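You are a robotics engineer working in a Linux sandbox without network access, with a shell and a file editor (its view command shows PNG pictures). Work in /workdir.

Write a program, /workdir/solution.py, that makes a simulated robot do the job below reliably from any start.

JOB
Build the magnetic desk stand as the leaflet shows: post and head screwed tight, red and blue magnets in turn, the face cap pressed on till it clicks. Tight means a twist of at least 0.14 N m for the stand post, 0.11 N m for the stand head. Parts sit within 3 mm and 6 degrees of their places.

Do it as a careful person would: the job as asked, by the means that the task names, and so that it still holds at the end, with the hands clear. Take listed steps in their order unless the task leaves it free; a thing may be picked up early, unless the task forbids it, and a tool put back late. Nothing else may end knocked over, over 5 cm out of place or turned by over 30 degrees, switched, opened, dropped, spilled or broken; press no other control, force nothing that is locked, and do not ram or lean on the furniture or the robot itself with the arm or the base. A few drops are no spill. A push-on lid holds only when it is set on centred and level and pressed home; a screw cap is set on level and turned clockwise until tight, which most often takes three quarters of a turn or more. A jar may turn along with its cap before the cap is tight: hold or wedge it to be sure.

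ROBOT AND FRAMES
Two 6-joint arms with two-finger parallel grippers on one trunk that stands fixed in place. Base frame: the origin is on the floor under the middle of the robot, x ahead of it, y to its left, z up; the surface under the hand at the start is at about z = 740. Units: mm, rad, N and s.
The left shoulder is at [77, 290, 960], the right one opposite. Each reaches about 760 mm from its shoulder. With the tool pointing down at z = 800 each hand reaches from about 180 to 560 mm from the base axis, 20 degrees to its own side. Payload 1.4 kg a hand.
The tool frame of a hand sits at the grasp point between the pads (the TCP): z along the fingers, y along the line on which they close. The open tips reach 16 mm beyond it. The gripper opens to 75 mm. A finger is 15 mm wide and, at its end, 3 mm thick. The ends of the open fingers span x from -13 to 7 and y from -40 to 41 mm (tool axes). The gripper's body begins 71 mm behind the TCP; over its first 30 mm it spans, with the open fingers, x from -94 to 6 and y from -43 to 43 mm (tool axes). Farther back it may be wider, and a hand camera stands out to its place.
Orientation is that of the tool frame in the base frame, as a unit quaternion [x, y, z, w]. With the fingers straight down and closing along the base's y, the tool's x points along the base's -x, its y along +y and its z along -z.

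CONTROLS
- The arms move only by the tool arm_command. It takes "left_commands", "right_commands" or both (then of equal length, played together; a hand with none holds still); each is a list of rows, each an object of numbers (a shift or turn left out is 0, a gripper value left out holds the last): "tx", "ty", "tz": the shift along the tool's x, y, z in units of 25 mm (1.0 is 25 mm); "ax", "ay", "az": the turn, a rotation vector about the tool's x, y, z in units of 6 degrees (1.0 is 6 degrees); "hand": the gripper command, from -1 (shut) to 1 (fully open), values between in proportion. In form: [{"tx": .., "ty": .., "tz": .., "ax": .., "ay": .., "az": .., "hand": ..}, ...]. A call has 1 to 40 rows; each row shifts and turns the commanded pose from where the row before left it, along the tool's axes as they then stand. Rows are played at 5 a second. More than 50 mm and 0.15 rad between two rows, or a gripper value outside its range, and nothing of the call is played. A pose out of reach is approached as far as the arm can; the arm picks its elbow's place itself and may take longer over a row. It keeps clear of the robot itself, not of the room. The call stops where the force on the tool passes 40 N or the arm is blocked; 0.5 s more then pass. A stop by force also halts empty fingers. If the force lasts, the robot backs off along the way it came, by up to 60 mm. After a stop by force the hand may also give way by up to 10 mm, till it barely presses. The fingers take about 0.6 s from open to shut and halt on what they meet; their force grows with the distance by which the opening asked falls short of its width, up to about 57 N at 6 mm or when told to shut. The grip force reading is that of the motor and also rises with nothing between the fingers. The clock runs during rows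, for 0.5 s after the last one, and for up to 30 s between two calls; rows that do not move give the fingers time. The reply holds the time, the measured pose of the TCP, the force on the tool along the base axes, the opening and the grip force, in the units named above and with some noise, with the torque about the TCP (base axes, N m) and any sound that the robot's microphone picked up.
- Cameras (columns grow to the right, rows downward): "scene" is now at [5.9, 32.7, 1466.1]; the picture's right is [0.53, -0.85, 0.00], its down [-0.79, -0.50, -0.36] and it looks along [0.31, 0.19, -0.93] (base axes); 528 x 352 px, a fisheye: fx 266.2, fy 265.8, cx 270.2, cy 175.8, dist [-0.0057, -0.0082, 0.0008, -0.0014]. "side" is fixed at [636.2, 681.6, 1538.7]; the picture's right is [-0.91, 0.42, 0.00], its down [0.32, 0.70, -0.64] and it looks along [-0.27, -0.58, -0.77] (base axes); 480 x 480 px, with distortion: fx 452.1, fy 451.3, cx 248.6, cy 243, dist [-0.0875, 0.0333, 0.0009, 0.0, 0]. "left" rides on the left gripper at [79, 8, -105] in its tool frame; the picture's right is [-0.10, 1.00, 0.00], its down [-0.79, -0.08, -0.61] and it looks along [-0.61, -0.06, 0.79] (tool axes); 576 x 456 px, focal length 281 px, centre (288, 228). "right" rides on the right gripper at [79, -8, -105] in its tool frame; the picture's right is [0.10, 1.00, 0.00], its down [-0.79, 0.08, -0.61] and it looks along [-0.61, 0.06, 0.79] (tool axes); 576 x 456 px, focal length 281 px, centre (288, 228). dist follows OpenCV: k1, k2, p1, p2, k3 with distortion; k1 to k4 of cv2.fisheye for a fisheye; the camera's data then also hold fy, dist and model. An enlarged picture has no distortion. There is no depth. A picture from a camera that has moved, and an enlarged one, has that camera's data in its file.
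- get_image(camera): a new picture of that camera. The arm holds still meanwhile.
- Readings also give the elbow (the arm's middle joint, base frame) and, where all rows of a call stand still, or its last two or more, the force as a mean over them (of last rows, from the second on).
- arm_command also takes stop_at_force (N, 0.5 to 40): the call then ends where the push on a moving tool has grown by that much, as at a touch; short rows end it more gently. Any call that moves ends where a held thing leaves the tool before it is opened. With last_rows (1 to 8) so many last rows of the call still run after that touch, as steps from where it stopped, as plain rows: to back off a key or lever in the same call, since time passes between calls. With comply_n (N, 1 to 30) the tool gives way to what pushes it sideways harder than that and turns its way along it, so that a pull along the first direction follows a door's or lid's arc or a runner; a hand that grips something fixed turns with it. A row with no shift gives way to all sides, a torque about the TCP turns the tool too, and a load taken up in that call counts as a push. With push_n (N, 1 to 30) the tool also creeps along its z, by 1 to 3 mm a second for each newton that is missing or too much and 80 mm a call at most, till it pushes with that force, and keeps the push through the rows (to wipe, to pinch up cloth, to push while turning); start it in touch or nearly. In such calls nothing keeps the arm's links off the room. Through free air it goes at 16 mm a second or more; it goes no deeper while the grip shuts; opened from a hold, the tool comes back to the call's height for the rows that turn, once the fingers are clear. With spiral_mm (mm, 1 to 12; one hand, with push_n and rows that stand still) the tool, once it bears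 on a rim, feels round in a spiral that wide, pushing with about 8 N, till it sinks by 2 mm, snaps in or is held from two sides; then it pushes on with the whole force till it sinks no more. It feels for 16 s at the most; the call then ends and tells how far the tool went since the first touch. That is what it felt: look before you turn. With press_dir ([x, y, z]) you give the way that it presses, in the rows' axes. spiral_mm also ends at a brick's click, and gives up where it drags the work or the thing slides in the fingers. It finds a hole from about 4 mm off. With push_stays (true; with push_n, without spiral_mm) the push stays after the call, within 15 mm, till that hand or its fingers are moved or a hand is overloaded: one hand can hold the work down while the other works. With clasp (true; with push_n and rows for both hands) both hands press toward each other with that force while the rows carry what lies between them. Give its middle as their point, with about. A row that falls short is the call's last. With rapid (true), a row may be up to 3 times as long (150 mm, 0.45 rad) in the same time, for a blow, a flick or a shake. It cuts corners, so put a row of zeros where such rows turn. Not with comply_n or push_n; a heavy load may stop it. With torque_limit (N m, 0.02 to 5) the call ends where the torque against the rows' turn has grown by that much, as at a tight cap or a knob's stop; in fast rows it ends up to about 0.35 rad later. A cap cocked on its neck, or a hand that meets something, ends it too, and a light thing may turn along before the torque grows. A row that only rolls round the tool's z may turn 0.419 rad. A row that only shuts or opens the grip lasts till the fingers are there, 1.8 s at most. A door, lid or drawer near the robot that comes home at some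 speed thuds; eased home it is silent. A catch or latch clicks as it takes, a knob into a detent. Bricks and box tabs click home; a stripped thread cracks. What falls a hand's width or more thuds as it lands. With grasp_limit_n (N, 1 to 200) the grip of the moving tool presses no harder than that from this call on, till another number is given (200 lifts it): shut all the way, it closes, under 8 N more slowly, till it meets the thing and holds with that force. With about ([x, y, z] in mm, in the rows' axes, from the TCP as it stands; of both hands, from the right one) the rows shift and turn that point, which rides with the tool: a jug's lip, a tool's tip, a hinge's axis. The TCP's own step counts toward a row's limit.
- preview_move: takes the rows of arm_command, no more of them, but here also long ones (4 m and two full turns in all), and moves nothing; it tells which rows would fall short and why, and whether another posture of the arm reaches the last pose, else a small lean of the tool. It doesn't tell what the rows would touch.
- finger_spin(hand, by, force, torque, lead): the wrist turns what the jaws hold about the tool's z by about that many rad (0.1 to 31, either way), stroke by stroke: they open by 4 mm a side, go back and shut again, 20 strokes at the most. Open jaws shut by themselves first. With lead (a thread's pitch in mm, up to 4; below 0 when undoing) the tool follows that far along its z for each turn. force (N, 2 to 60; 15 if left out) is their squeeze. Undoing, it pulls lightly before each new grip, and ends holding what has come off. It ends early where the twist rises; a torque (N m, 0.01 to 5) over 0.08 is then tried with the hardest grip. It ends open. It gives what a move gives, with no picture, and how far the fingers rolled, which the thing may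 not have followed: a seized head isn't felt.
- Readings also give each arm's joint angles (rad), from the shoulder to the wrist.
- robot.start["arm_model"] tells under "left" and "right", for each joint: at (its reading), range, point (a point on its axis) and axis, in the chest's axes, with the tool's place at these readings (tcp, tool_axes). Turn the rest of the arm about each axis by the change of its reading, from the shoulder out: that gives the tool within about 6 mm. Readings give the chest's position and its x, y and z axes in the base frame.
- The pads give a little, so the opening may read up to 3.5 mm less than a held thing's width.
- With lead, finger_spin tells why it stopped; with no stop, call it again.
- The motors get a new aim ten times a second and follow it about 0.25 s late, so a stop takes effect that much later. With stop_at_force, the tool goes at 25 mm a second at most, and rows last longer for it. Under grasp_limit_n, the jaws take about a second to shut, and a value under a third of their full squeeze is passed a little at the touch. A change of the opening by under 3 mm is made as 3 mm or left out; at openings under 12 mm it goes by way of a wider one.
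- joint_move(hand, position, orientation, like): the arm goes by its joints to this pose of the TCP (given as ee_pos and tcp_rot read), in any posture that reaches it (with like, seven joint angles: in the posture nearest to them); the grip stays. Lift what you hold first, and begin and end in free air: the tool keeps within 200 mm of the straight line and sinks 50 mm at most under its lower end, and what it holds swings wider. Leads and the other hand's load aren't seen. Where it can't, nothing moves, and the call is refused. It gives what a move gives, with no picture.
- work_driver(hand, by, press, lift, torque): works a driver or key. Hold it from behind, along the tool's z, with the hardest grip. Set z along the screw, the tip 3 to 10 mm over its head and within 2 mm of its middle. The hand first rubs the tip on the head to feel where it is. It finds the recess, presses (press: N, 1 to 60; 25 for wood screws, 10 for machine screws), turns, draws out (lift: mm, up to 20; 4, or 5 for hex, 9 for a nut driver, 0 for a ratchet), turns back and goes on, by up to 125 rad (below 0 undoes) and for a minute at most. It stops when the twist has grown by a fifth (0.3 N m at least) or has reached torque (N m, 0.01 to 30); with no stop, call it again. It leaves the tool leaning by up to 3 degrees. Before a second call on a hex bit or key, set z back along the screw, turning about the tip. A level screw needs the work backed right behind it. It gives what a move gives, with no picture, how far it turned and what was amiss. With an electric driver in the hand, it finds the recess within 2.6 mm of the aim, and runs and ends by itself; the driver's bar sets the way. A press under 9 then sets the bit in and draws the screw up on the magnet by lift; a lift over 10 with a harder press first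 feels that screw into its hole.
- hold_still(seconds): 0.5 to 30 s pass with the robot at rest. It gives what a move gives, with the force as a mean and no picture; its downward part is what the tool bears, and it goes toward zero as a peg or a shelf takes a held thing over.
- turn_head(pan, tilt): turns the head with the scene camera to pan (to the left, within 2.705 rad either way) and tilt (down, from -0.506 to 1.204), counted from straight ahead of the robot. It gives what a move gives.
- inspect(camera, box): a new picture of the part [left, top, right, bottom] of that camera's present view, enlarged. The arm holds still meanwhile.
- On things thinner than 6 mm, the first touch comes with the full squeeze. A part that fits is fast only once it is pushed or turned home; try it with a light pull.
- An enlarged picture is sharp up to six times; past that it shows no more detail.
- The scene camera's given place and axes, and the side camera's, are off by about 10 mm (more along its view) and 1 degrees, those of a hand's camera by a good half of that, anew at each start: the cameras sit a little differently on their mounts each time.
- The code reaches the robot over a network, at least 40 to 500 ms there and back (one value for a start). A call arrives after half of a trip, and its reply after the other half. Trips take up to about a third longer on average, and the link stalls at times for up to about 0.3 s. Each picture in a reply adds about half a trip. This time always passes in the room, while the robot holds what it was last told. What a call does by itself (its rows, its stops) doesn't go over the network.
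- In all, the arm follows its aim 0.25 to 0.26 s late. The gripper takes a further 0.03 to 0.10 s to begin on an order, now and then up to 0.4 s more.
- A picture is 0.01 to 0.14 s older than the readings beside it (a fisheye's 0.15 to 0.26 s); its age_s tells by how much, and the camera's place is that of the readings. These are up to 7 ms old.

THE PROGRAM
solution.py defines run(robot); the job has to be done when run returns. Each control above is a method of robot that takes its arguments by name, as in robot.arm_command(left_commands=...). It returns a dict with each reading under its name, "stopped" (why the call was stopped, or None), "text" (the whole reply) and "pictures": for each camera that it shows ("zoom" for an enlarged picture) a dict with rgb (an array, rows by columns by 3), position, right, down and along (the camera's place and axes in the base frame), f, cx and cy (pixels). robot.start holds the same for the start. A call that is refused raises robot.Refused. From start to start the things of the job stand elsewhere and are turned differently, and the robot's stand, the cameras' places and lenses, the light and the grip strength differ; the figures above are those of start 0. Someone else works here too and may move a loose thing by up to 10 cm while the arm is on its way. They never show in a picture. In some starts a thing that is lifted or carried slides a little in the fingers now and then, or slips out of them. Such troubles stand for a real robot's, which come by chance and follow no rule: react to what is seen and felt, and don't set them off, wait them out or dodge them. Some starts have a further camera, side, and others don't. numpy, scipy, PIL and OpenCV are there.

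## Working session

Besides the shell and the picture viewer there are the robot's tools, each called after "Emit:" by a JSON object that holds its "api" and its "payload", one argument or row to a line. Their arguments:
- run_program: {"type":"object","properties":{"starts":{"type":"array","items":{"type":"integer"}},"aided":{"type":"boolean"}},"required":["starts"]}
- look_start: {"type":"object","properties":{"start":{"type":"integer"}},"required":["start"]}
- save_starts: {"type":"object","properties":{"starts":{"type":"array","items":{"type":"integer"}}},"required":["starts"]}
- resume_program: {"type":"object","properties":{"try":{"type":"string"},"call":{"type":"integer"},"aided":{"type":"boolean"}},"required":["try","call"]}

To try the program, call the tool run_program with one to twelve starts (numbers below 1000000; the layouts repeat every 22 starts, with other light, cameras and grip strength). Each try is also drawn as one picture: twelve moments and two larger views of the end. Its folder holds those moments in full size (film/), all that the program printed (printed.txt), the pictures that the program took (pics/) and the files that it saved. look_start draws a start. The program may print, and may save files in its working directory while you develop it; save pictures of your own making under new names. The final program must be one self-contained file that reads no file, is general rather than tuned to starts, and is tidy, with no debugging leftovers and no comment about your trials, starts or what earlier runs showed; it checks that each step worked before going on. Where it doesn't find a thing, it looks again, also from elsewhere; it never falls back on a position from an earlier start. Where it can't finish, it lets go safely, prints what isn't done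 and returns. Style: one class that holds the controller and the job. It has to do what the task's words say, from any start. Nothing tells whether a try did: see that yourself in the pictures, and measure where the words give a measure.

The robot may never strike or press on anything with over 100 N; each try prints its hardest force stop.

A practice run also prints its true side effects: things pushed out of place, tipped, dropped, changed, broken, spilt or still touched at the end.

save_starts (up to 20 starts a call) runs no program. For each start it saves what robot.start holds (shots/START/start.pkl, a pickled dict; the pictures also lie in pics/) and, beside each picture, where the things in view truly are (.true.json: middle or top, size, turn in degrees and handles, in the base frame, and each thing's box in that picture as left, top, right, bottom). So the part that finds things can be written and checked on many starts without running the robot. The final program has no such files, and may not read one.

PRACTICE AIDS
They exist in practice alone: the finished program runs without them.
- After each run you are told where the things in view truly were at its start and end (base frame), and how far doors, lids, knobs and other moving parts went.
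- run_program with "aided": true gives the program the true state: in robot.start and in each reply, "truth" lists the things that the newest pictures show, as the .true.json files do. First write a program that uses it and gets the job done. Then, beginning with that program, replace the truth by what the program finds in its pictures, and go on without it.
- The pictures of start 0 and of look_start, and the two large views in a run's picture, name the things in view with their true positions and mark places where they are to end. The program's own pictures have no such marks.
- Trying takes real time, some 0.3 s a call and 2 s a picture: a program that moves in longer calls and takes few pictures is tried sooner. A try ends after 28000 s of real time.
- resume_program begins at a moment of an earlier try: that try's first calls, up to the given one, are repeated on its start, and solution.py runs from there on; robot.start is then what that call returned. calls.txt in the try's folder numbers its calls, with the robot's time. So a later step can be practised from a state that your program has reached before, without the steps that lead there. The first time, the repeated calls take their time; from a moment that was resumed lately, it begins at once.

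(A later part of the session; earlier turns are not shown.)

```bash
cd /workdir && cat src/00_head.py src/50_pick.py
```

```text
"""Builds the magnetic desk stand with two soft arms, steered by their hand cameras."""
import collections
import contextlib
import functools
import itertools
import math

import cv2
import numpy as np
from scipy.optimize import least_squares
from scipy.spatial import ConvexHull
from scipy.spatial.transform import Rotation

Trouble = RuntimeError      # a step did not work out

DEG = math.pi / 180
UP = np.array([0.0, 0.0, 1.0])

# The arm (mm, rad). Joints: base, shoulder, elbow, wrist pitch, wrist swing, roll.
SIDE = {"left": 1, "right": -1}
UPPER_ARM, FOREARM, WRIST, TOOL = 264.0, (245.0, 60.0), 73.6, np.array([44.0, 0.0, 166.75])
ROW_UNITS = np.array([25.0] * 3 + [6 * DEG] * 3)
ROW_GRAIN = np.array([0.1] * 3 + [0.01 * DEG] * 3)                  # to which the robot rounds each row
JOINT_LOW = np.array([-2.0, -1.0, 0.45, -1.5, -1.45, -2.03])
JOINT_HIGH = np.array([2.0, 1.9, 2.75, 1.5, 1.45, 2.03])
DEAD_BAND = np.array([0.25, 1.27, 0.97, 0.72, 0.74, 0.78]) * DEG    # how far friction keeps a joint behind its aim
DROOP = np.array([0, 0.27, 0.22, 0, 0, 0]) * DEG                    # how far weight pulls it past its aim
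SCATTER = np.array([0.2, 0.4, 0.45, 0.4, 0.2, 0.25]) * DEG          # how much the place where it sticks varies
AIM_DOUBT = np.diag(np.r_[2, 2, 2, np.array([0.3] * 3 + [0.1] * 6) * DEG] ** 2)
KICK = np.array([1.0, 1.9, 2.0, 1.3, 1.1, 1.3]) * DEG               # the shortest pulse of the aim that moves it
KICK_GAIN = np.array([0.4, 0.8, 0.8, 0.42, 0.32, 0.35])
ALL_JOINTS = np.ones(6, bool)
ELBOW_STILL = np.array([1, 1, 0, 1, 1, 1], bool)
WRIST_JOINTS = np.array([0, 0, 0, 1, 1, 1], bool)
SHOULDER = np.array([0, 1, 0, 0, 0, 0], bool)
LIFTING_JOINTS = np.array([0, 1, 1, 0, 0, 0], bool)
STIFFNESS = np.array([80.0, 80.0, 80.0, 10.0, 10.0, 10.0])        # N m / rad
ARM_SPREAD = np.r_[12, 12, 7, np.array([0.8, 0.8, 2, 3, 3, 4, 3, 4, 0.7, 0.7, 0.7]) * DEG,
                   2.5, 1.5, 2.5, np.array([0.6, 0.6, 0.6]) * DEG]

SIGHTING = (0.8, 0.8, 0.5, 0.15, 0.15, 0.2)                          # what play in the joints adds (mm, degrees)
EDGE_WEIGHT = 0.25        # worth of one edge point, in 1 / px^2

# From where a hand's camera looks at the foot to calibrate its arm: distance, swing, pitch, and how far it searches.
STANCES = ((270, 0, 5, 60), (220, 0, 15, 15), (210, 35, 25, 15), (210, -35, 25, 15), (330, 15, -5, 10),
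           (180, 0, 32, 8), (190, -10, 0, 8), (200, -75, 10, 10), (200, 75, 10, 10))

# The bench (mm).
TABLE, MAT = 740.0, 752.0
PALLET = (150.0, 350.0)   # half sizes
REGION = (250, 470, 0)    # half sizes of where parts are looked for, about a point 35 mm behind the pallet's middle
ELBOW_ROOM = 87.5         # the head's radius, half the gripper's width and a margin
PEGS = ((75, 135, 0), (75, -135, 0))
STOCK = {"foot": 1, "cover": 1, "head": 1, "cap": 1, "ballast": 2, "post": 1, "ring": 1, "red": 3, "blue": 3}
DECKS = {"foot": (50, 8.2), "cover": (50, 13), "head": (29.5, 23)}   # what can carry a thing: its radius and height

# Colours in Lab: the hues (degrees) between which each lies, and its least chroma.
COLOURS = {"mat": (160, 215, 13), "red": (5, 45, 26), "ring": (48, 95, 30), "blue": (262, 305, 20)}

# The share of a part's edges that shows it for sure from afar, and the least that will do from near by.
CLEAR_SHARE = {"foot": 0.65, "cover": 0.58, "head": 0.65, "cap": 0.62, "ballast": 0.85, "post": 0.55}
LEAST_SHARE = {**dict.fromkeys(STOCK, 0.4), "cover": 0.35, "post": 0.2}     # the post's sides mirror the mat

# How a part is held: its width, the heights over its bottom of the fingertips and of the middle of what they can
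# hold, the play on each side, and the squeeze (N).
Grip = collections.namedtuple("Grip", "width height middle play squeeze")
GRIPS = {"ballast": Grip(54, 6, 7.4, 7, 40), "cover": Grip(25, 15.5, 19, 8, 40), "ring": Grip(24, 3, 5, 7, 30),
         "post": Grip(20, 45, 50, 8, 40), "head": Grip(59, 9, 16.7, 7, 40), "red": Grip(12, 6.5, 6, 5, 25),
         "blue": Grip(12, 6.5, 6, 5, 25), "cap": Grip(59, 4, 7, 7, 25)}

# What is screwed: the fingertips' height on it, its height on its guide when home, and the twist (N m) it needs.
Screw = collections.namedtuple("Screw", "height home twist")
SCREWS = {"post": Screw(45, 44.3, 0.14), "head": Screw(6, 84.3, 0.11)}
CAP_TOP = 16.0          # over the cap's rim
POCKET_HEIGHT = 148.0   # of the head's pockets over the mat, once the stand is screwed together

# The leans (degrees) from which a part that is let go rights itself.
LEANS = {"red": (0, 12, 24), "blue": (0, 12, 24), "ring": (0, 15, 30, 45), "ballast": (0, 15, 30)}
TIPS = np.array([1.5, 0, 14])   # the point between the fingertips, in the tool frame

# A way to move a part from its pose: the hand, the tool's pose on the part, where it is let go and where it then rests.
Way = collections.namedtuple("Way", "cost part pose hand hold goal rest", defaults=[None] * 5)
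AWKWARD = 45

# The order of the leaflet: each part's kind, the part that guides it, and the height over that part's bottom at which
# it comes to rest. Over that rest: where it is clear of all, where it is lined up, where it meets its guide, and
# where it is past the last edge on which it could catch.
Step = collections.namedtuple("Step", "kind guide height clear hover entry inside")
STEPS = ([Step("ballast", "foot", 3.6, 9, 10, 4.4, 2.1)] * 2 +
         [Step("cover", "foot", 9.4, 47, 41, 35, 20), Step("ring", "foot", 34.3, 22, 26, 20, 6.5),
          Step("post", "foot", 50, 6, 11, 5, 2.7), Step("head", "post", 90, 6, 11, 5, 2.7)] +
         [Step("red", "head", 19, 12, 10, 4, 2.6)] * 3 + [Step("blue", "head", 19, 12, 10, 4, 2.6)] * 3 +
         [Step("cap", "head", 21, 10, 14, 2.5, 1.0)])

    # ------------------------------------------------------------ choosing a grip

    def awkwardness(self, hand, T, width, solids):
        """How tight the room is around the tool at T and above it, how strained the arm and how poor its view."""
        a = self.solve(hand, T)
        if not self.within_reach(hand, a, 0.12, width):
            return math.inf
        for head in () if self.on_stand(T, 40) else self.built("head"):
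            solids = solids + placed([BERTH], head["pose"])
        balls = moved_balls(T, arm_balls(hand, a, width))
        room = gaps(np.vstack([balls + (0, 0, lift, 0) for lift in (0, 12, 30, 60, 110)]), solids)
        if room.min() < -0.5:
            return math.inf
        strain = np.maximum(np.r_[1.0 - a[2], a[2] - 2.45, np.abs(a[3:]) - (1.25, 0.9, 1.5), 3 * (T[2, 2] + 0.72)], 0)
        eye = (T @ self.lens[hand])[:3, 3]
        blind = hidden(0.35 * eye + 0.65 * apply(T, [TIPS]), eye, BODY + [s for s, r in zip(solids, room) if r < 60])[0]
        unlucky = sum(np.linalg.norm(offset(T, P) / np.repeat((120, 0.6), 3)) < 1 for P in self.mishaps)
        return float(np.sum(np.maximum(7 - room, 0) ** 2) / 4 + 100 * strain @ strain + 2 * (a[4] ** 2 + a[5] ** 2) +
                     40 * blind + 3 * unlucky ** 2)

    def best_turn(self, hand, kind, pose, pitch, width, solids, lean=0.0):
        """The least awkward of the grips around a part at pose: its cost and its yaw.

        With lean, the part is tipped by that much about the line on which the fingers close."""
        yaws = np.arange(0, 360, 180 if kind == "ballast" else 10) * DEG
        grips = [tipped(kind, pose, yaw, lean) @ grip_pose(kind, yaw, pitch) for yaw in yaws]
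        return min((self.awkwardness(hand, T, width, solids), yaw) for T, yaw in zip(grips, yaws))

    def plan(self, part, seat, leans=(0,)):
        """The best way to take a part and set it at seat."""
        kind, grip = part["kind"], GRIPS[part["kind"]]
        there = self.obstacles([part])
        best = Way(math.inf, part)
        for degrees, hand, pose in itertools.product(sorted(range(-60, 66, 5), key=lambda d: abs(d - 10)), SIDE,
                                                     namings(kind, part["pose"])):
            pitch, cost = degrees * DEG, ((degrees - 10) / 9) ** 2 + (hand not in self.out)
            if cost < best.cost:
                here = there + placed(SHAPES[kind]["solids"], pose)
                more, yaw = self.best_turn(hand, kind, pose, pitch, grip.width + 2 * grip.play, here)
                cost += more
            for lean in np.sign(pitch) * np.radians(leans) if cost < best.cost else ():
                more, final = self.best_turn(hand, kind, seat, pitch, grip.width + 4, there, lean)
                if cost + more + 40 * lean ** 2 < best.cost:
                    turn = frame(R=rot_z(final - yaw))
                    best = Way(cost + more + 40 * lean ** 2, part, pose, hand, grip_pose(kind, yaw, pitch),
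                               tipped(kind, seat, final, lean) @ turn, seat @ turn)
        return best

    def plan_relay(self, part, seat):
        """The best way to stand a part up on the mat, rated by the harder of that and of taking it on to its seat."""
        kind, best = part["kind"], Way(math.inf, part)
        hands = sorted(SIDE, key=lambda h: np.linalg.norm(seat[:3, 3] - arm_base(h)))
        for spot in (spot for hand in hands for spot in self.free_spots(hand, span_of(kind) + 8)[::9][:8]):
            way = self.plan(part, frame(spot), LEANS.get(kind, (0,)))
            if way.cost - 25 < best.cost:       # it takes less skill than putting a part in
                cost = max(way.cost - 25, self.plan({**part, "pose": way.rest}, seat).cost)
                best = way._replace(cost=cost) if cost < best.cost else best
            if best.cost < AWKWARD:
                break
        return best

    def grip_from_above(self, part):
        """The least awkward grip across a part that has fallen over: its cost, the hand and the tool's pose."""
        kind, grip, pose = part["kind"], GRIPS[part["kind"]], part["pose"]
        under, solids = apply(pose, (0, 0, grip.middle)) - grip.middle * UP, self.obstacles()
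        yaws = range(0, 360, 15 if SHAPES[kind] is MAGNET else 180)
        best = math.inf, None, None
        for slide, yaw, pitch, hand in itertools.product((0, -3, 3, -6, -8, -10, -12), yaws, range(-40, 45, 5), SIDE):
            cost = slide ** 2 / 5 + wrap(yaw, 90) ** 2 / 70 + abs(pitch) / 10
            if cost < best[0]:
                T = frame(under, rot_z(heading(pose[:3, 2]) + yaw * DEG)) @ frame((slide, 0, 0))
                T = T @ grip_pose(kind, 0, pitch * DEG, min(grip.height, grip.middle - 3.5))
                cost += self.awkwardness(hand, T, grip.width + 2 * grip.play, solids)
                best = (cost, hand, T) if cost < best[0] else best
        return best

    def plan_shift(self, part):
        """The best way to lift a part that has fallen over as it lies, and lay it down where it can be stood up."""
        kind, grip, pose, best = part["kind"], GRIPS[part["kind"]], part["pose"], Way(math.inf, part)
        cost, hand, T = self.grip_from_above(part)
        if hand is None:
            return best
        hold, middle, solids = inverse(pose) @ T, middle_of(kind, pose), self.obstacles()
        under = np.r_[middle[:2], part_points(kind, pose)[:, 2].min()]
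        for spot, turn in itertools.product(self.free_spots(hand, span_of(kind) + 30)[::9][:4], (0, 45, -45, 90, -90)):
            goal = shifted(turned(pose, rot_z(turn * DEG), middle), spot - under)
            both = cost + self.awkwardness(hand, goal @ hold, grip.width + 12, solids)
            if max(both - 25, AWKWARD) < best.cost:
                both = max(both, self.plan({**part, "pose": goal}, frame(spot), LEANS.get(kind, (0,))).cost)
                best = Way(both - 25, part, pose, hand, hold, goal, goal) if both - 25 < best.cost else best
        return best

    def detour(self, direct, seat):
        """A way over the mat that is much less awkward than the direct way to a seat, or None."""
        way = self.plan_relay(direct.part, seat)
        if tilt_of(direct.part["pose"]) > 25 * DEG:
            shift = self.plan_shift(direct.part)
            way = shift if shift.cost < way.cost - 15 else way
        return way if way.cost < direct.cost - 15 else None

    # ------------------------------------------------------------ picking up and setting down

    def see_part(self, hand, part, doubt):
        """Measure a loose part's pose through the hand's camera. From afar it was hard to tell how it lies."""
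        kind, shape, old = part["kind"], SHAPES[part["kind"]], part["pose"]
        under = middle_of(kind, old) * (1, 1, 0) + UP * part_points(kind, old)[:, 2].min()
        others = [shifted(T, under) for T in sum(rests(kind), []) if kind in COLOURS and doubt > 10]
        if kind == "post" and tilt_of(old) > 60 * DEG and doubt > 10:
            others = [turned(old, rot_z(math.pi), apply(old, 42 * UP))]
        view = self.screened(self.look(hand, part_points(kind, old), doubt + 4), part)
        fits = []
        for wide, deep in ((doubt, 0), (doubt + 8, MAT - TABLE)):       # by the pallet's rim, it may be on it or off it
            fits += [rated(view, kind, find_shape(view, shape, poses, wide, spread(wide, wide, 4 + deep, 5, 5, 10), deep))
                     for poses in ([old], others) if poses]
            seen, info, share = max(fits, key=lambda fit: fit[2] + 0.05 * (fit is fits[0] and kind in COLOURS))
            if share > LEAST_SHARE[kind] + 0.12:
                break
        if share < LEAST_SHARE[kind]:
            self.parts = [p for p in self.parts if p is not part]
            self.misses.append(part)
            raise Trouble("the %s is not where it was" % kind)
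        moved = middle_of(kind, seen) - middle_of(kind, old)
        if part.pop("charted", False) and np.linalg.norm(moved) < 7:
            seen = self.learn(view, seen, info, shifted(seen, -moved), (1.5, 1.5, 1.5, 90, 90, 90))
        rest = self.settled(view, kind, seen)
        if self.on_stand(old) or not 0 < abs(rest[2, 3] - seen[2, 3]) < 7:
            rest = seen
        elif abs(rest[2, 2]) > 0.9999:
            seen = self.learn(view, seen, info, rest, (50, 50, 0.5, 0.6, 0.6, 90))
            prior = self.settled(view, kind, seen), spread(9, 9, 0.6, 0.3, 0.3, 9)
            rest = fit_shape(self.screened(view, part), shape, seen, prior, (4, 3, 2))[0]
        else:
            rest = shifted(rest, (seen[:3, 3] - rest[:3, 3]) / 2)
        part["pose"] = like(kind, rest, old)

    def see_held(self, hand, doubt, also=np.zeros((0, 3))):
        """Measure how the held part lies in the fingers, where it may have slid. Returns the view."""
        part = self.held
        shape, held = SHAPES[part["kind"]], self.tool(hand) @ part["grasp"]
        points = np.r_[part_points(part["kind"], held), also]
        view = self.screened(self.look(hand, points[np.abs(points[:, 2] - held[2, 3]) < 70], max(doubt, 4)), part)
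        turn = np.kron(np.eye(2), part["grasp"][:3, :3])
        seen, _, share = find_shape(view, shape, [held], doubt, turn.T @ spread(1.0, 0.3, 0.7, 0.7, 2, 0.7) @ turn)
        slid, _, more = find_shape(view, shape, [held], 8, turn.T @ spread(4, 0.3, 4, 1, 8, 1) @ turn, deep=6)
        if max(share, more) < min(LEAST_SHARE[part["kind"]] + 0.05, 0.35):
            raise Trouble("the %s is not seen in the hand" % part["kind"])
        part["grasp"] = inverse(self.tool(hand)) @ (slid if more > share + 0.08 else seen)
        return view

    def on_stand(self, pose, within=30):
        return self.foot is not None and np.linalg.norm((pose - self.foot["pose"])[:2, 3]) < within

    def approach(self, way):
        """Hover over a part and look at it; tells whether it lies so that the planned grip still fits."""
        part, hand = way.part, way.hand
        width = GRIPS[part["kind"]].width + 2 * GRIPS[part["kind"]].play
        part["pose"] = way.pose
        self.travel(hand, self.above(hand, way.pose @ way.hold, TIPS, self.rise_over(way)), max(width, 40))
        self.see_part(hand, part, 14)
        return (np.linalg.norm(offset(way.pose, part["pose"])[3:]) < 12 * DEG and
                self.awkwardness(hand, part["pose"] @ way.hold, width, self.obstacles()) < math.inf)

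    @staticmethod
    def rise_over(way):
        """How far over its grip the tool has to be for the fingertips to be well clear of the part."""
        kind, pose = way.part["kind"], way.part["pose"]
        return part_points(kind, pose)[:, 2].max() - apply(pose @ way.hold, TIPS)[2] + 20

    def pick(self, way):
        part, hand = way.part, way.hand
        kind, grip = part["kind"], GRIPS[part["kind"]]

        def goal(lift=0.0):
            return shifted(part["pose"] @ way.hold, lift * UP)

        over = self.rise_over(way) - 10
        self.steer(hand, self.above(hand, goal(), TIPS, over), pace=10, width=grip.width + 2 * grip.play)
        self.trim(hand, goal(over), TIPS, 1.2, 4.0)
        self.glide(hand, goal(2), TIPS)
        self.see_part(hand, part, 4)
        self.trim(hand, goal(), TIPS, 0.7, 1.0)
        self.set_jaws(hand, 0, grip.squeeze)
        if not -4.5 < self.opening(hand) - grip.width < (1.5 if way.rest[2, 2] > 0.99 else 5):
            self.misses.append(part)
            raise Trouble("the fingers did not close on the %s" % kind)
        grasp = inverse(self.tool(hand)) @ part["pose"]
        middle = apply(grasp, (0, 0, grip.middle))
        axis = np.argmax(np.abs(grasp[1, :3]))      # the pads have centred the part and turned it square to them
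        if kind == "ballast" or abs(grasp[1, 2]) > 0.72:
            across = grasp[:3, axis] * np.sign(grasp[1, axis])
        else:
            across = np.cross(grasp[:3, 2], np.cross((0, 1, 0), grasp[:3, 2]))
        part["grasp"] = shifted(turned(grasp, rot_between(across, (0, 1, 0)), middle), (0, -middle[1], 0))
        self.held = part
        self.glide(hand, shifted(self.tool(hand), (60 if self.on_stand(way.pose) else 25) * UP), TIPS)

    def let_go(self, hand, play, rise):
        part = self.held
        part["pose"] = self.tool(hand) @ part["grasp"]
        self.play(hand, [self.slack(hand)], rest=1)
        self.set_jaws(hand, GRIPS[part["kind"]].width + 2 * play)
        self.held = None
        self.glide(hand, shifted(self.tool(hand), rise * UP), TIPS)

    def set_down(self, hand, goal, rest):
        """Put the held part on the mat at goal and let it go, to come to rest."""
        part = self.held
        self.travel(hand, self.above(hand, goal @ inverse(part["grasp"]), TIPS, 22))
        with contextlib.suppress(Trouble):      # it has to be put down even if it is not made out
            self.see_held(hand, 6)
        T = goal @ inverse(part["grasp"])
        self.steer(hand, self.above(hand, T, TIPS, 15), pace=10)
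        self.glide(hand, shifted(T, -4 * UP), TIPS, 4, touching=True)
        for _ in range(2):
            if self.height_over(hand, T, TIPS) > 1.5 and self.now[hand + "_wrist_force"][2] < 2.5:
                self.sink(hand, self.height_over(hand, T, TIPS) + 5)
        self.let_go(hand, 6, np.ptp(part_points(part["kind"], goal)[:, 2]) + 15)
        part["pose"] = shifted(rest, (part["pose"] - goal)[:3, 3] * (1, 1, 0))

    def relay(self, way):
        if way.hand and self.approach(way):
            self.pick(way)
            self.set_down(way.hand, way.goal, way.rest)

    def hover(self, place, swing=0.0):
        """Bring the camera of the nearest hand that can do so over a place. Returns that hand."""
        hands = sorted(SIDE, key=lambda h: np.linalg.norm(place - arm_base(h)))
        for (turn, pitch), hand in itertools.product(((swing, 0), (0, 30 * DEG)), hands):
            a = self.stance(hand, place, 170, turn, pitch)
            if a is not None:
                self.travel(hand, a, 75)
                return hand
        raise Trouble("no hand can look there")

    def fetch(self, step):
        """Take up a part for a step. Returns the hand, the part's guide, and its seat on that guide."""
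        for swing in np.radians((0, 40, -40) * 3):
            if not self.loose(step.kind):
                self.search(step.kind)
            (guide, seat), ways = self.seat_for(step), []
            for part in sorted(self.loose(step.kind), key=lambda p: distance(step.kind, p["pose"], guide["pose"])):
                if all(way.cost > 6 for way in ways):
                    ways.append(self.plan(part, guide["pose"] @ seat))
            way = min(ways, key=lambda w: w.cost)
            detours = (self.detour(w, guide["pose"] @ seat) for w in ways if w.cost == way.cost > AWKWARD)
            detour = next(filter(None, detours), None)
            if detour:
                self.relay(detour)
            elif way.cost == math.inf:
                self.see_part(self.hover(middle_of(step.kind, way.part["pose"]), swing), way.part, 14)
            elif self.approach(way):
                self.pick(way)
                return way.hand, guide, inverse(guide["pose"]) @ way.goal
        raise Trouble("the %s cannot be taken" % step.kind)

    # ------------------------------------------------------------ putting in

    def see_stand(self, view, guide, doubt, but=None, leaning=False):
        """Measure a built-in part's pose. The stand is loose on the mat, so all of it is taken to have moved along.

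        An arm that is leaning on the stand bends, so that the camera's height is less sure."""
        old, shown = guide["pose"], [p for p in self.built() if p is not but]
        stand = joined([(SHAPES[p["kind"]], inverse(old) @ p["pose"]) for p in shown])
        firm = spread(1, 1, 3, 0.5, 0.5, 3) if leaning else spread(doubt / 2, doubt / 2, 0.8, 0.3, 0.3, 3)
        poses = [shifted(old, -bend * UP) for bend in ((0, 1.5, 3) if leaning else (0,))]
        pose, _, share = find_shape(self.screened(view, *shown), stand, poses, doubt, firm)
        if doubt > 50 or share < (0.7 if guide["kind"] == "head" else 0.45):
            turns = [pose @ frame(R=rot_z(a * DEG)) for a in (range(0, 360, 8) if doubt > 50 else range(-25, 31, 5))]
            other, _, more = find_shape(view, stand, turns, min(doubt + 8, 25), firm)
            pose, share = (other, more) if more > share + 0.08 else (pose, share)
        if share < 0.35:
            raise Trouble("the stand is not seen")
        move = frame((*pose[:2, 3], 0), rot_z(offset(old, pose)[5])) @ frame((*-old[:2, 3], 0))
        for part in self.built():
            part["pose"] = move @ part["pose"]
        return fit_shape(self.screened(view, guide), SHAPES[guide["kind"]], pose,
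                         (pose, spread(0.5, 0.5, 0.5, 0.2, 0.2, 1)), (3, 2))[0]

    def watch(self, hand, guide, seat, doubt, leaning=False):
        """Look at the held part and at the part it goes onto. Returns the seat, given on that part, as it is seen."""
        view = self.see_held(hand, doubt, part_points(guide["kind"], guide["pose"]))
        return self.see_stand(view, guide, doubt + 5, leaning=leaning) @ seat

    def insert(self, hand, step, guide, seat):
        """Lower the held part into or onto its guide, till it is in by more than a chamfer."""
        part = self.held
        at = guide["pose"] @ seat

        def goal(height, aside=0.0):
            away = unit((at[:3, 3] - (self.tool(hand) @ self.lens[hand])[:3, 3]) * (1, 1, 0))
            return shifted(at @ frame((0, 0, height)) @ inverse(part["grasp"]), aside * away)

        def tip():
            return part["grasp"][:3, 3]

        self.travel(hand, self.above(hand, goal(step.entry), tip(), step.clear + 14 - step.entry))
        at = self.watch(hand, guide, seat, 6)
        stood = guide["pose"][:3, 3]
        for aside in (0, -0.8, 0.6):      # the camera judges distance least well
            self.glide(hand, goal(step.hover), tip())
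            self.trim(hand, goal(step.entry), tip(), 0.6)
            at = self.watch(hand, guide, seat, 2)
            self.trim(hand, goal(step.entry - 0.5, aside), tip(), 0.25)
            self.sink(hand, self.height_over(hand, goal(step.entry - 9), tip()))
            for _ in range(3):
                at = self.watch(hand, guide, seat, 2, leaning=True)
                height = self.height_over(hand, goal(0), tip())
                astray = np.linalg.norm(offset(at, self.tool(hand) @ part["grasp"])[:2])
                if height < step.inside and astray < step.inside + 1:
                    return at
                if astray > 5:
                    break
                self.wiggle(hand, goal(0), tip(), max(height - step.inside + 0.5, 1.6))
                if self.height_over(hand, goal(0), tip()) > max(height - 1.5, step.inside):
                    break
            self.glide(hand, shifted(self.tool(hand), (22 + max(step.entry - height, 0)) * UP), TIPS)
            at = self.watch(hand, guide, seat, 6)
            if np.linalg.norm(guide["pose"][:3, 3] - stood) > 12:
                break
        raise Trouble("the %s does not go in" % part["kind"])

    def seat_for(self, step):
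        """The part that guides a step's part, and the first of its seats that is still free."""
        (guide,), taken = self.built(step.guide), [p["seat"][:2, 3] for p in self.built(step.kind)]
        free = [xy for xy in SEATS.get(step.kind, [(0, 0)]) if all(np.linalg.norm(xy - other) > 9 for other in taken)]
        return guide, frame((*free[0], step.height))

    def sits(self, hand, part, guide, seat, within=2.0):
        """Tell whether a part that was let go has come to lie in its seat."""
        kind, shape = part["kind"], SHAPES[part["kind"]]
        part["pose"] = guide["pose"] @ seat
        points = np.r_[part_points(kind, part["pose"]), part_points(guide["kind"], guide["pose"])]
        view = self.look(hand, points[np.abs(points[:, 2] - part["pose"][2, 3]) < 70], 6)
        at = self.see_stand(view, guide, 7, part) @ seat
        poses = [at @ frame((0, 0, rise)) for rise in (0, 3, 6, 9)]
        self.screened(view, part)
        fits = [fit_shape(view, shape, T, (T, spread(1, 1, 1.5, 2, 2, 5)), (7, 5, 3, 2)) for T in poses]
        seen, _, share = max(fits, key=lambda fit: fit[2] + 0.04 * (fit is fits[0]))
        askew, _, more = find_shape(view, shape, poses[1:2], 10, spread(6, 6, 4, 10, 10, 10))
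        seen, share = (askew, more) if more > share + 0.15 else (seen, share)
        part["pose"] = guide["pose"] @ seat @ inverse(at) @ seen
        miss, ray = seen[:3, 3] - at[:3, 3], unit(at[:3, 3] - view["pose"][:3, 3])
        miss -= 0.7 * ray * (miss @ ray)
        return share > 0.35 and np.linalg.norm(miss) < within and tilt_of(inverse(at) @ seen) < 5 * DEG

    def confirm(self, hand, part, guide, seat, within=2.0):
        """Make sure that a part is in its seat; if it does not seem so, look again from other sides."""
        for swing in (None, 35, -35):
            a = swing and self.stance(hand, (guide["pose"] @ seat)[:3, 3], 170, swing * DEG, 15 * DEG)
            if a is not None:
                self.travel(hand, a, 60)
            if self.sits(hand, part, guide, seat, within):
                return
        raise Trouble("the %s does not sit right" % part["kind"])

    def place(self, step):
        hand, guide, seat = self.fetch(step)
        part, self.clicked = self.held, False
        at = self.insert(hand, step, guide, seat)
        self.glide(hand, at @ frame((0, 0, -3)) @ inverse(part["grasp"]), part["grasp"][:3, 3], 4, touching=True)
        self.let_go(hand, 4, 25)
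        self.confirm(hand, part, guide, seat, 2 if step.kind in COLOURS else 2.6)
        part["built"], part["seat"] = True, seat
```

```bash
cd /workdir && cat src/10_geom.py src/15_parts.py
```

```text
# ---------------------------------------------------------------- geometry

def unit(v):
    v = np.asarray(v, float)
    return v / (np.linalg.norm(v, axis=-1, keepdims=True) + 1e-12)


def limited(v, most):
    return unit(v) * min(np.linalg.norm(v), most)


def rot_x(a):
    c, s = math.cos(a), math.sin(a)
    return np.array([[1, 0, 0], [0, c, -s], [0, s, c]])


def rot_y(a):
    c, s = math.cos(a), math.sin(a)
    return np.array([[c, 0, s], [0, 1, 0], [-s, 0, c]])


def rot_z(a):
    c, s = math.cos(a), math.sin(a)
    return np.array([[c, -s, 0], [s, c, 0], [0, 0, 1]])


def rot_exp(w):
    return cv2.Rodrigues(np.asarray(w, float).reshape(3, 1))[0]


def rot_log(R):
    axis = np.array([R[2, 1] - R[1, 2], R[0, 2] - R[2, 0], R[1, 0] - R[0, 1]]) / 2
    sine = math.sqrt(axis @ axis)
    cosine = (R[0, 0] + R[1, 1] + R[2, 2] - 1) / 2
    if cosine < -0.99:
        return Rotation.from_matrix(R).as_rotvec()
    return axis * (math.atan2(sine, cosine) / sine if sine > 1e-12 else 1.0)


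def rot_between(a, b):
    """The shortest turn that takes direction a to direction b."""
    a, b = unit(a), unit(b)
    axis = np.cross(a, b)
    return rot_exp(unit(axis) * math.atan2(np.linalg.norm(axis), a @ b))


def frame(p=(0, 0, 0), R=None):
    T = np.eye(4)
    T[:3, 3] = p
    if R is not None:
        T[:3, :3] = R
    return T


def inverse(T):
    return frame(-T[:3, :3].T @ T[:3, 3], T[:3, :3].T)


def apply(T, points):
    return np.asarray(points, float) @ T[:3, :3].T + T[:3, 3]


def nudged(T, xi):
    """T shifted by xi[:3] and turned by xi[3:], both along its own axes."""
    return T @ frame(xi[:3], rot_exp(xi[3:]))


def offset(A, B):
    """The xi with nudged(A, xi) == B."""
    D = inverse(A) @ B
    return np.r_[D[:3, 3], rot_log(D[:3, :3])]


def shifted(T, d):
    return frame(T[:3, 3] + d, T[:3, :3])


def turned(T, R, about):
    return frame(about + R @ (T[:3, 3] - about), R @ T[:3, :3])


def heading(v):
    return math.atan2(v[1], v[0])


def wrap(a, period=2 * math.pi):
    return (a + period / 2) % period - period / 2


def tilt_of(T):
    return math.acos(min(1.0, max(-1.0, T[2, 2])))


# ---------------------------------------------------------------- shapes and their edges

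def prism(r, z0, z1, x=0.0, y=0.0):
    """An upright cylinder as half-spaces n.p <= d."""
    a = np.arange(24) * math.pi / 12
    n = np.c_[np.cos(a), np.sin(a), 0 * a]
    return np.r_[np.c_[n, 0.985 * r - 0.1 + n @ (x, y, 0)], [[0, 0, 1, z1 - 0.1], [0, 0, -1, -z0 - 0.1]]]


def hull(points):
    planes = np.unique(ConvexHull(points).equations.round(6), axis=0)
    return planes * (1, 1, 1, -1)


def corners(lo, hi):
    return np.array(list(itertools.product(*zip(lo, hi))), float)


def rectangle(a, b, z, x=0.0):
    c = [(x - a, -b, z), (x + a, -b, z), (x + a, b, z), (x - a, b, z)]
    return [(c[i], c[(i + 1) % 4]) for i in range(4)]


def placed(solids, T):
    out = []
    for s in solids:
        n = s[:, :3] @ T[:3, :3].T
        out.append(np.c_[n, s[:, 3] + n @ T[:3, 3]])
    return out


def joined(pieces):
    """One shape of several, each given with its pose."""
    return dict(pieces=pieces, exact=True, solids=[s for piece, T in pieces for s in placed(piece["solids"], T)])


def hidden(points, eye, solids):
    """Which points have one of the convex solids between them and the eye."""
    out = np.zeros(len(points), bool)
    for s in solids:
        room = s[:, 3] - points @ s[:, :3].T
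        rate = (eye - points) @ s[:, :3].T
        t = room / np.where(np.abs(rate) < 1e-9, 1e-9, rate)
        enter = np.maximum(np.where(rate < 0, t, -np.inf).max(1), 0)
        leave = np.minimum(np.where(rate >= 0, t, np.inf).min(1), 1)
        out |= leave > enter
    return out


def outline(shape, eye, step):
    """Points and tangents of a shape's edges as seen from eye (all in the shape's axes)."""
    points, tangents = [], []
    for piece, T in shape.get("pieces", ()):
        own_points, own_tangents = outline(piece, apply(inverse(T), eye), step)
        points.append(apply(T, own_points))
        tangents.append(own_tangents @ T[:3, :3].T)
    for x, y, z, r, half in shape.get("circles", ()):
        n = int(np.clip(2 * math.pi * r / step, 16, 120))
        a = heading(eye) + (np.arange(n) + 0.5) * 2 * math.pi / n
        a = a[half * (np.cos(a - heading(eye)) - r / math.hypot(eye[0], eye[1], 1)) >= 0]
        points.append(np.c_[x + r * np.cos(a), y + r * np.sin(a), z + 0 * a])
        tangents.append(np.c_[-np.sin(a), np.cos(a), 0 * a])
    lines = list(shape.get("lines", ()))
    for r, z0, z1 in shape.get("walls", ()):
        far = math.hypot(eye[0], eye[1])
        if far > 1.2 * r:
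            for side in (-1, 1):
                a = heading(eye) + side * math.acos(r / far)
                lines.append(((r * math.cos(a), r * math.sin(a), z0), (r * math.cos(a), r * math.sin(a), z1)))
    for a, b in lines:
        a, b = np.array(a, float), np.array(b, float)
        n = int(np.clip(np.linalg.norm(b - a) / step, 2, 40))
        points.append(a + np.outer((np.arange(n) + 0.5) / n, b - a))
        tangents.append(np.tile(unit(b - a), (n, 1)))
    return np.vstack(points), np.vstack(tangents)


def project(view, points):
    q = (np.asarray(points, float) - view["pose"][:3, 3]) @ view["pose"][:3, :3]
    return q[..., :2] / np.maximum(q[..., 2:], 1e-3) * view["f"] + view["centre"]


def sight(view, pixels):
    """Unit rays through pixels, in the base frame."""
    d = (np.asarray(pixels, float) - view["centre"]) / view["f"]
    return unit(np.concatenate([d, np.ones(d.shape[:-1] + (1,))], -1) @ view["pose"][:3, :3].T)


def on_level(view, pixels, z):
    eye, d = view["pose"][:3, 3], sight(view, pixels)
    return eye + d * ((z - eye[2]) / np.minimum(d[..., 2:], -1e-3))


def make_view(picture, pose):
    lab = cv2.cvtColor(picture["rgb"].astype(np.float32) / 255, cv2.COLOR_RGB2Lab)
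    lab = cv2.GaussianBlur(lab, (0, 0), 0.9)
    grain = float(np.median(np.linalg.norm(lab[:, 2:] - lab[:, :-2], axis=2))) / 2
    return {"rgb": picture["rgb"], "lab": lab, "grain": max(grain, 0.12), "pose": pose, "f": picture["f"],
            "centre": np.array([picture["cx"], picture["cy"]]) - 0.5, "screens": []}


def seen_edges(view, shape, T, spacing=5.0):
    """The edge points of a shape at pose T that the view should show, with their normals in the picture."""
    eye = view["pose"][:3, 3]
    own_eye = apply(inverse(T), eye)
    points, tangents = outline(shape, own_eye, spacing * np.linalg.norm(own_eye) / view["f"])
    world = apply(T, points)
    px = project(view, world)
    along = project(view, apply(T, points + 0.1 * tangents)) - px
    height, width = view["lab"].shape[:2]
    keep = (px > 4).all(1) & (px < (width - 5, height - 5)).all(1)
    keep &= ~hidden(points, own_eye, shape.get("solids", ())) & ~hidden(world, eye, view["screens"])
    along = unit(along[keep])
    return points[keep], px[keep], np.c_[-along[:, 1], along[:, 0]]


def probe_edges(view, px, normals, reach):
    """For each point, the step along its normal to the likeliest edge, and how clear that edge is (0 to 1)."""
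    s = np.arange(-math.ceil(reach) - 2, math.ceil(reach) + 3, dtype=np.float32)
    along = np.c_[normals[:, 1], -normals[:, 0]]
    profile = 0
    for side in (-1.5, 0, 1.5):
        grid = ((px + side * along)[:, None] + normals[:, None] * s[:, None]).astype(np.float32)
        profile = profile + cv2.remap(view["lab"], grid, None, cv2.INTER_LINEAR, borderMode=cv2.BORDER_REPLICATE)
    slope = np.linalg.norm(profile[:, 2:] - profile[:, :-2], axis=2) / 6
    before, mid, after = slope[:, :-2], slope[:, 1:-1], slope[:, 2:]
    peak = (mid >= before) & (mid > after)
    at = s[2:-2] + 0.5 * (before - after) / np.minimum(before - 2 * mid + after, -1e-6) * peak
    clear = peak * mid ** 2 / (mid ** 2 + (4 * view["grain"]) ** 2)
    best = np.argmax(clear * mid ** 0.3 * np.exp(-(at / reach) ** 2), axis=1)
    rows = np.arange(len(px))
    return at[rows, best], clear[rows, best]


def edge_rates(view, T, points, normals):
    """Where a shape's points show, and how far they move along their normals as the shape is nudged."""
    C = inverse(view["pose"]) @ T
    q = apply(C, points)
    flat = q[:, :2] / q[:, 2:]
    push = np.c_[normals, -(normals * flat).sum(1)] * view["f"] / q[:, 2:] @ C[:3, :3]
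    return flat * view["f"] + view["centre"], np.c_[push, np.cross(points, push)]


def fit_shape(view, shape, T, prior, reaches=(10, 6, 4, 2.5, 2)):
    """Pull a shape's edges onto the picture's edges.

    prior is (pose, information) about the shape's own axes. Returns the pose, the information that the picture
    alone gives, and the share of the edges that were found. Rounded edges make a part look a little larger or
    smaller, and so nearer or farther, than it is; the fit allows for that."""
    depth = np.r_[(T[:3, 3] - view["pose"][:3, 3]) @ T[:3, :3], 0, 0, 0] * (0.003 if shape.get("exact") else 0.01)
    loose = loosened(prior[1], np.outer(depth, depth))
    for reach in reaches:
        points, px, normals = seen_edges(view, shape, T)
        if len(points) < 12:
            return T, np.zeros((6, 6)), 0.0
        step, clear = probe_edges(view, px, normals, reach)
        goal = px + normals * step[:, None]
        for _ in range(3):
            px, J = edge_rates(view, T, points, normals)
            miss = ((goal - px) * normals).sum(1)
            weight = clear / (1 + (miss / (0.3 * reach)) ** 2) ** 2 * EDGE_WEIGHT
            info = J.T @ (J * weight[:, None])
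            T = nudged(T, np.linalg.solve(info + loose, J.T @ (weight * miss) + loose @ offset(T, prior[0])))
    share = float(np.sum(clear * np.exp(-(miss / 1.5) ** 2))) / max(len(miss), 24)
    return nudged(T, depth * (depth @ loose @ offset(T, prior[0]))), loosened(info, np.outer(depth, depth)), share


def loosened(info, variance):
    return np.linalg.inv(np.linalg.inv(info + spread(*[300] * 6)) + variance)


def grown(image, radius):
    return cv2.dilate(image, cv2.getStructuringElement(cv2.MORPH_ELLIPSE, (2 * int(radius) + 1,) * 2))


def edge_maps(view, slack):
    """For 12 directions, how clear an edge across that direction lies within slack pixels."""
    if "edges" not in view:
        gx, gy = (cv2.Sobel(view["lab"], cv2.CV_32F, i, 1 - i, scale=1 / 8) for i in (1, 0))
        xx, xy, yy = (gx * gx).sum(2), (gx * gy).sum(2), (gy * gy).sum(2)
        view["edges"] = []
        for a in np.arange(12) * math.pi / 12:
            c, s = math.cos(a), math.sin(a)
            across = np.maximum(c * c * xx + 2 * c * s * xy + s * s * yy, 0)
            power = np.maximum(np.sqrt(across) - 2 * np.sqrt(np.maximum(xx + yy - across, 0)), 0)
            power = cv2.GaussianBlur(power, (0, 0), 1.0) ** 2
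            view["edges"].append(power / (power + (3 * view["grain"]) ** 2))
    if view.get("slack") != slack:
        view["slack"] = slack
        view["maps"] = np.stack([cv2.GaussianBlur(grown(m, slack), (0, 0), 0.5 * slack) for m in view["edges"]])
    return view["maps"]


def best_shifts(view, maps, shape, poses, shifts, apart, count):
    """Try each pose at each shift; returns for each pose the best few (score, pose, shift), apart pixels apart."""
    height, width = maps.shape[1:]
    found = []
    for T in poses:
        points, _, normals = seen_edges(view, shape, T, spacing=9.0)
        if len(points) < 8:
            continue
        pick = np.linspace(0, len(points) - 1, min(len(points), 70)).astype(int)
        bins = np.round(np.arctan2(normals[pick, 1], normals[pick, 0]) * 12 / math.pi).astype(int) % 12
        px = np.round(project(view, apply(T, points[pick]) + shifts[:, None])).astype(int)
        score = maps[bins, px[..., 1].clip(0, height - 1), px[..., 0].clip(0, width - 1)].mean(1)
        middle = px.mean(1)
        for _ in range(count):
            i = int(np.argmax(score))
            found.append((score[i], T, shifts[i]))
            score[np.linalg.norm(middle - middle[i], axis=1) < apart] = -1
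    return found


def scan_shape(view, shape, poses, shifts, slack, count):
    """The best few (pose, shift) of all poses at all shifts."""
    found = best_shifts(view, edge_maps(view, slack), shape, poses, shifts, 3 * slack, count)
    return [(T, shift) for _, T, shift in sorted(found, key=lambda f: -f[0])[:count]]


def find_shape(view, shape, poses, doubt, info, deep=0, slack=None):
    """Search for a shape within doubt mm of some poses, across the line of sight, and fit it with info as prior."""
    to_it = poses[0][:3, 3] - view["pose"][:3, 3]
    pixel = np.linalg.norm(to_it) / view["f"]
    slack = slack or int(np.clip(doubt / pixel / 20, 3, 7))
    shifts = lattice((doubt, doubt, deep), (slack * pixel, slack * pixel, max(deep / 2, 1))) @ rot_between(UP, -to_it).T
    guesses = [(poses[0], np.zeros(3))] + scan_shape(view, shape, poses, shifts, slack, 4)
    reaches = (3 * slack, 2 * slack, min(5, 2 * slack), min(3.5, 2 * slack), 2.5, 2)
    return max((fit_shape(view, shape, shifted(T, shift), (T, info), reaches) for T, shift in guesses),
               key=lambda fit: fit[2] * len(seen_edges(view, shape, fit[0])[0]) ** 0.5)


def spread(*sigmas):
    """An information matrix from six spreads: three in mm, three in degrees."""
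    return np.diag(np.r_[sigmas[:3], np.radians(sigmas[3:])] ** -2.0)


def lattice(half, step):
    """Shifts on a grid of the given half-widths and steps along x, y and z."""
    axes = [np.arange(-int(h / s), int(h / s) + 1) * s for h, s in zip(half, np.broadcast_to(step, 3))]
    return np.stack(np.meshgrid(*axes), -1).reshape(-1, 3)


# ---------------------------------------------------------------- the parts and the gripper

def turned_shape(rims, walls, body, near=(), far=(), holes=(), lines=(), exact=False):
    """A round part: its rims (z, r), some of which show only on the near or the far side, the walls whose
    sides show (r, z0, z1), its bulk (r, z0, z1) and its holes (x, y, z, r)."""
    circles = [(0, 0, z, r, half) for half, group in ((0, rims), (1, near), (-1, far)) for z, r in group]
    return dict(circles=circles + [(*hole, 0) for hole in holes], walls=walls, lines=lines, exact=exact,
                solids=[prism(*b) for b in body])


POCKETS = [(18.12 * math.cos(a), 18.12 * math.sin(a)) for a in np.arange(6) * math.pi / 3]
SEATS = {"ballast": [(23, 0), (-23, 0)], "red": POCKETS[::2], "blue": POCKETS[1::2]}
MAGNET = turned_shape([(12, 5.2), (11.15, 6), (0.75, 6), (0, 5.2)], [(6, 1, 11)], [(6, 0.9, 11), (5, 0, 12)])
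SHAPES = {
    "foot": turned_shape([(8.2, 50), (0, 50), (18.2, 8.9), (8.2, 8.9), (54.3, 3)], [(4, 18, 52), (8.9, 8, 18)],
                         [(50, 0, 8), (8.9, 8, 18), (4, 18, 52.5)],
                         lines=rectangle(10.75, 27.75, 8.2, 23) + rectangle(10.75, 27.75, 8.2, -23), exact=True),
    "ballast": dict(lines=rectangle(9.5, 26.7, 14.9) + rectangle(9.8, 26.8, 0.4),
                    solids=[hull(corners((-9.7, -26.7, 0), (9.7, 26.7, 14.3)))]),
    "cover": turned_shape([(0, 50), (24.6, 12.5), (13, 12.5), (24.6, 5.1)], [(12.5, 13, 24)],
                          [(50, 0.2, 10), (48.8, 9, 12.6), (12.3, 12, 24.3)], near=[(13, 48.8)], far=[(12.65, 49.45)]),
    "ring": turned_shape([(10, 11.33), (9.33, 12), (0.67, 12), (9.33, 4.57)], [(12, 1, 9)], [(12, 0.7, 9.3)]),
    "post": turned_shape([(84.3, 9.8), (0, 10), (94.6, 3)], [(10, 0, 83), (4, 85, 92)],
                         [(10, 0.2, 83.8), (3.9, 83, 93.3)]),
    "head": turned_shape([(23, 26.5), (19.05, 29.5), (19.05, 26.5), (14.45, 29.5), (0, 10)], [],
                         [(26.5, 19.3, 22.9), (29.5, 14.7, 18.8), (10, 0, 15)],
                         holes=[(x, y, 23, 6.48) for x, y in POCKETS], exact=True),
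    "red": MAGNET,
    "blue": MAGNET,
    "cap": turned_shape([(0, 29.5)], [(29.5, 0, 13)], [(29.5, 0.2, 13), (26.5, 0, 15.7)],
                        near=[(12, 29.5), (14.9, 26.8)], far=[(16, 26.8), (14.7, 29.4)]),
}
POST_ENDS = {**SHAPES["post"], "walls": SHAPES["post"]["walls"][1:]}
BERTH = prism(34, 10, 36)       # kept free around the head, since a touch up there tips the stand
MAT_SHAPE = dict(lines=rectangle(PALLET[0] - 4, PALLET[1] - 4, 0), exact=True)
RIMS = [corners((s * (PALLET[0] - 6), -PALLET[1], -12), (s * (PALLET[0] + 2), PALLET[1], 0)) for s in (-1, 1)]
RIMS += [corners((-PALLET[0], s * (PALLET[1] - 6), -12), (PALLET[0], s * (PALLET[1] + 2), 0)) for s in (-1, 1)]
RIMS += [corners((-216, -500, -14), (-202, 500, -12))]
LEAFLET = dict(lines=[((0, -210, 3), (0, 210, 3))] + [((0, y, 3), (45, y, 65)) for y in (-210, 210)])
LEAFLET_BULK = np.array([(x, y, z) for y in (-215, 215) for x, z in ((-4, 0), (-4, 5), (185, 270), (250, 0))], float)


def finger_point(width, side, x, z, depth=1.0):
    """A point of a finger in the tool frame; depth runs from its pad (0) to its back (1)."""
    thickness = 2.9 + 0.178 * (16 - z) + 0.25 * min(max(-14 - z, 0), 35)
    return x, side * (width / 2 + depth * thickness), z


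def finger_back(z):
    return -4 - 0.886 * (16 - z)


def finger_shape(width):
    """The edges of both fingertips that the hand's camera sees against the mat."""
    lines = []
    for side in (-1, 1):
        ends = (((7, 15.3, 1), (7, -12, 1)), ((7, 16.25, 0.27), (7, 16.25, 0.9)), ((7, 16, 0), (-4, 16, 0)),
                ((-4, 16, 0), (finger_back(0), 0, 0)))
        lines += [[finger_point(width, side, *end) for end in pair] for pair in ends]
    return dict(lines=lines, exact=True)


def finger_solids(width):
    return [hull([finger_point(width - 0.6, side, x, z, depth) for z in zs for x in (7.3, finger_back(z) - 0.3)
                  for depth in (0, 1.2)]) for side in (-1, 1) for zs in ((16.5, -14), (-14, -71))]


@functools.lru_cache(maxsize=None)
def gripper_balls(width):
    """Balls (x, y, z, r) in the tool frame that cover the fingers, the gripper's body and its camera."""
    balls = []
    for z, step, r in [(z, 3, 0) for z in (16, 13, 10, 7, 4)] + [(z, 7, 1) for z in (0, -6, -12, -20)] + \
                      [(z, 14, 4) for z in (-32, -45, -58)]:
        for x in np.linspace(7, finger_back(z), int((7 - finger_back(z)) / step) + 2):
            balls += [(*finger_point(width, side, x, z, depth), r) for side in (-1, 1) for depth in (0, 1)]
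    balls += [(*p, 12) for p in lattice((45, 36, 18), 18 - 1e-6) + (-42, 0, -99)]
    balls += [(-97, y, -72, 12) for y in (-30, -10, 10, 30)]
    stalk = (84, -110, 24), (55, -116, 16), (28, -120, 16), (0, -124, 16)
    balls += [(x, y, z, r) for x, z, r in stalk for y in (-8, 8)]
    balls += [(-TOOL[0], 0, z, 33) for z in (-120, -145, -170, -195)]
    return np.array(balls)


@functools.lru_cache(maxsize=None)
def part_balls(kind):
    points, _ = outline(SHAPES[kind], np.array([500.0, 0, 0]), 8)
    return np.c_[points, np.zeros(len(points))]


def moved_balls(T, balls):
    return np.c_[apply(T, balls[:, :3]), balls[:, 3]]


def gaps(balls, solids):
    """The least room between some balls and each of some convex solids; above 30 mm it is only an estimate."""
    points = np.ascontiguousarray(balls[:, :3].T)
    low, high = (balls[:, :3] - balls[:, 3:]).min(0), (balls[:, :3] + balls[:, 3:]).max(0)
    rough = [(s[:, :3] @ (low + high) / 2 - np.abs(s[:, :3]) @ (high - low) / 2 - s[:, 3]).max() for s in solids]
    return np.array([far if far > 30 else ((s[:, :3] @ points - s[:, 3:]).max(0) - balls[:, 3]).min()
                     for s, far in zip(solids, rough)])


def clearance(balls, solids):
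    return gaps(balls, solids).min(initial=1e3)


def part_points(kind, T):
    return apply(T, part_balls(kind)[:, :3])


def span_of(kind):
    return part_balls(kind)[:, :2].max()


def grip_pose(kind, yaw, pitch, height=None):
    """Where the tool holds a part, in the part's axes."""
    R, height = tool_axes(yaw, pitch), GRIPS[kind].height if height is None else height
    lowest = min((R @ (x, 0, 16))[2] for x in (-4, 7))
    x, y, _ = R @ (1.5 + 3.5 * pitch, 0, 16)
    ahead = (GRIPS[kind].middle - height - 2) * math.tan(pitch - 20 * DEG) if kind == "head" else 0
    return frame(rot_z(yaw) @ (ahead, 0, height - lowest) - (x, y, 0), R)


def tipped(kind, pose, yaw, lean):
    """A part standing at pose, tipped over its lower edge about the line on which a grip at yaw closes."""
    edge = rot_z(yaw) @ (np.sign(lean) * part_balls(kind)[:, 0].max(), 0, 0)
    return pose @ turned(np.eye(4), rot_z(yaw) @ rot_y(lean) @ rot_z(-yaw), edge)


def namings(kind, pose):
    """A part that looks the same upside down has two poses. Returns those that are not head down."""
    poses = [pose]
    if kind in ("ballast", "ring", "red", "blue"):
        poses.append(turned(pose, rot_exp(pose[:3, 1] * math.pi), middle_of(kind, pose)))
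    return [T for T in poses if T[2, 2] > -0.5]


def like(kind, pose, old):
    """Of the poses that describe the same lie of a part, the one nearest to old."""
    pose = max(namings(kind, pose) or [pose], key=lambda T: T[:3, 2] @ old[:3, 2])
    period = {"ballast": math.pi, "head": math.pi / 3}.get(kind, 1e-6)
    turn = heading((pose[:3, :3].T @ rot_between(old[:3, 2], pose[:3, 2]) @ old[:3, :3])[:, 0])
    return pose @ frame(R=rot_z(turn - wrap(turn, period)))
```

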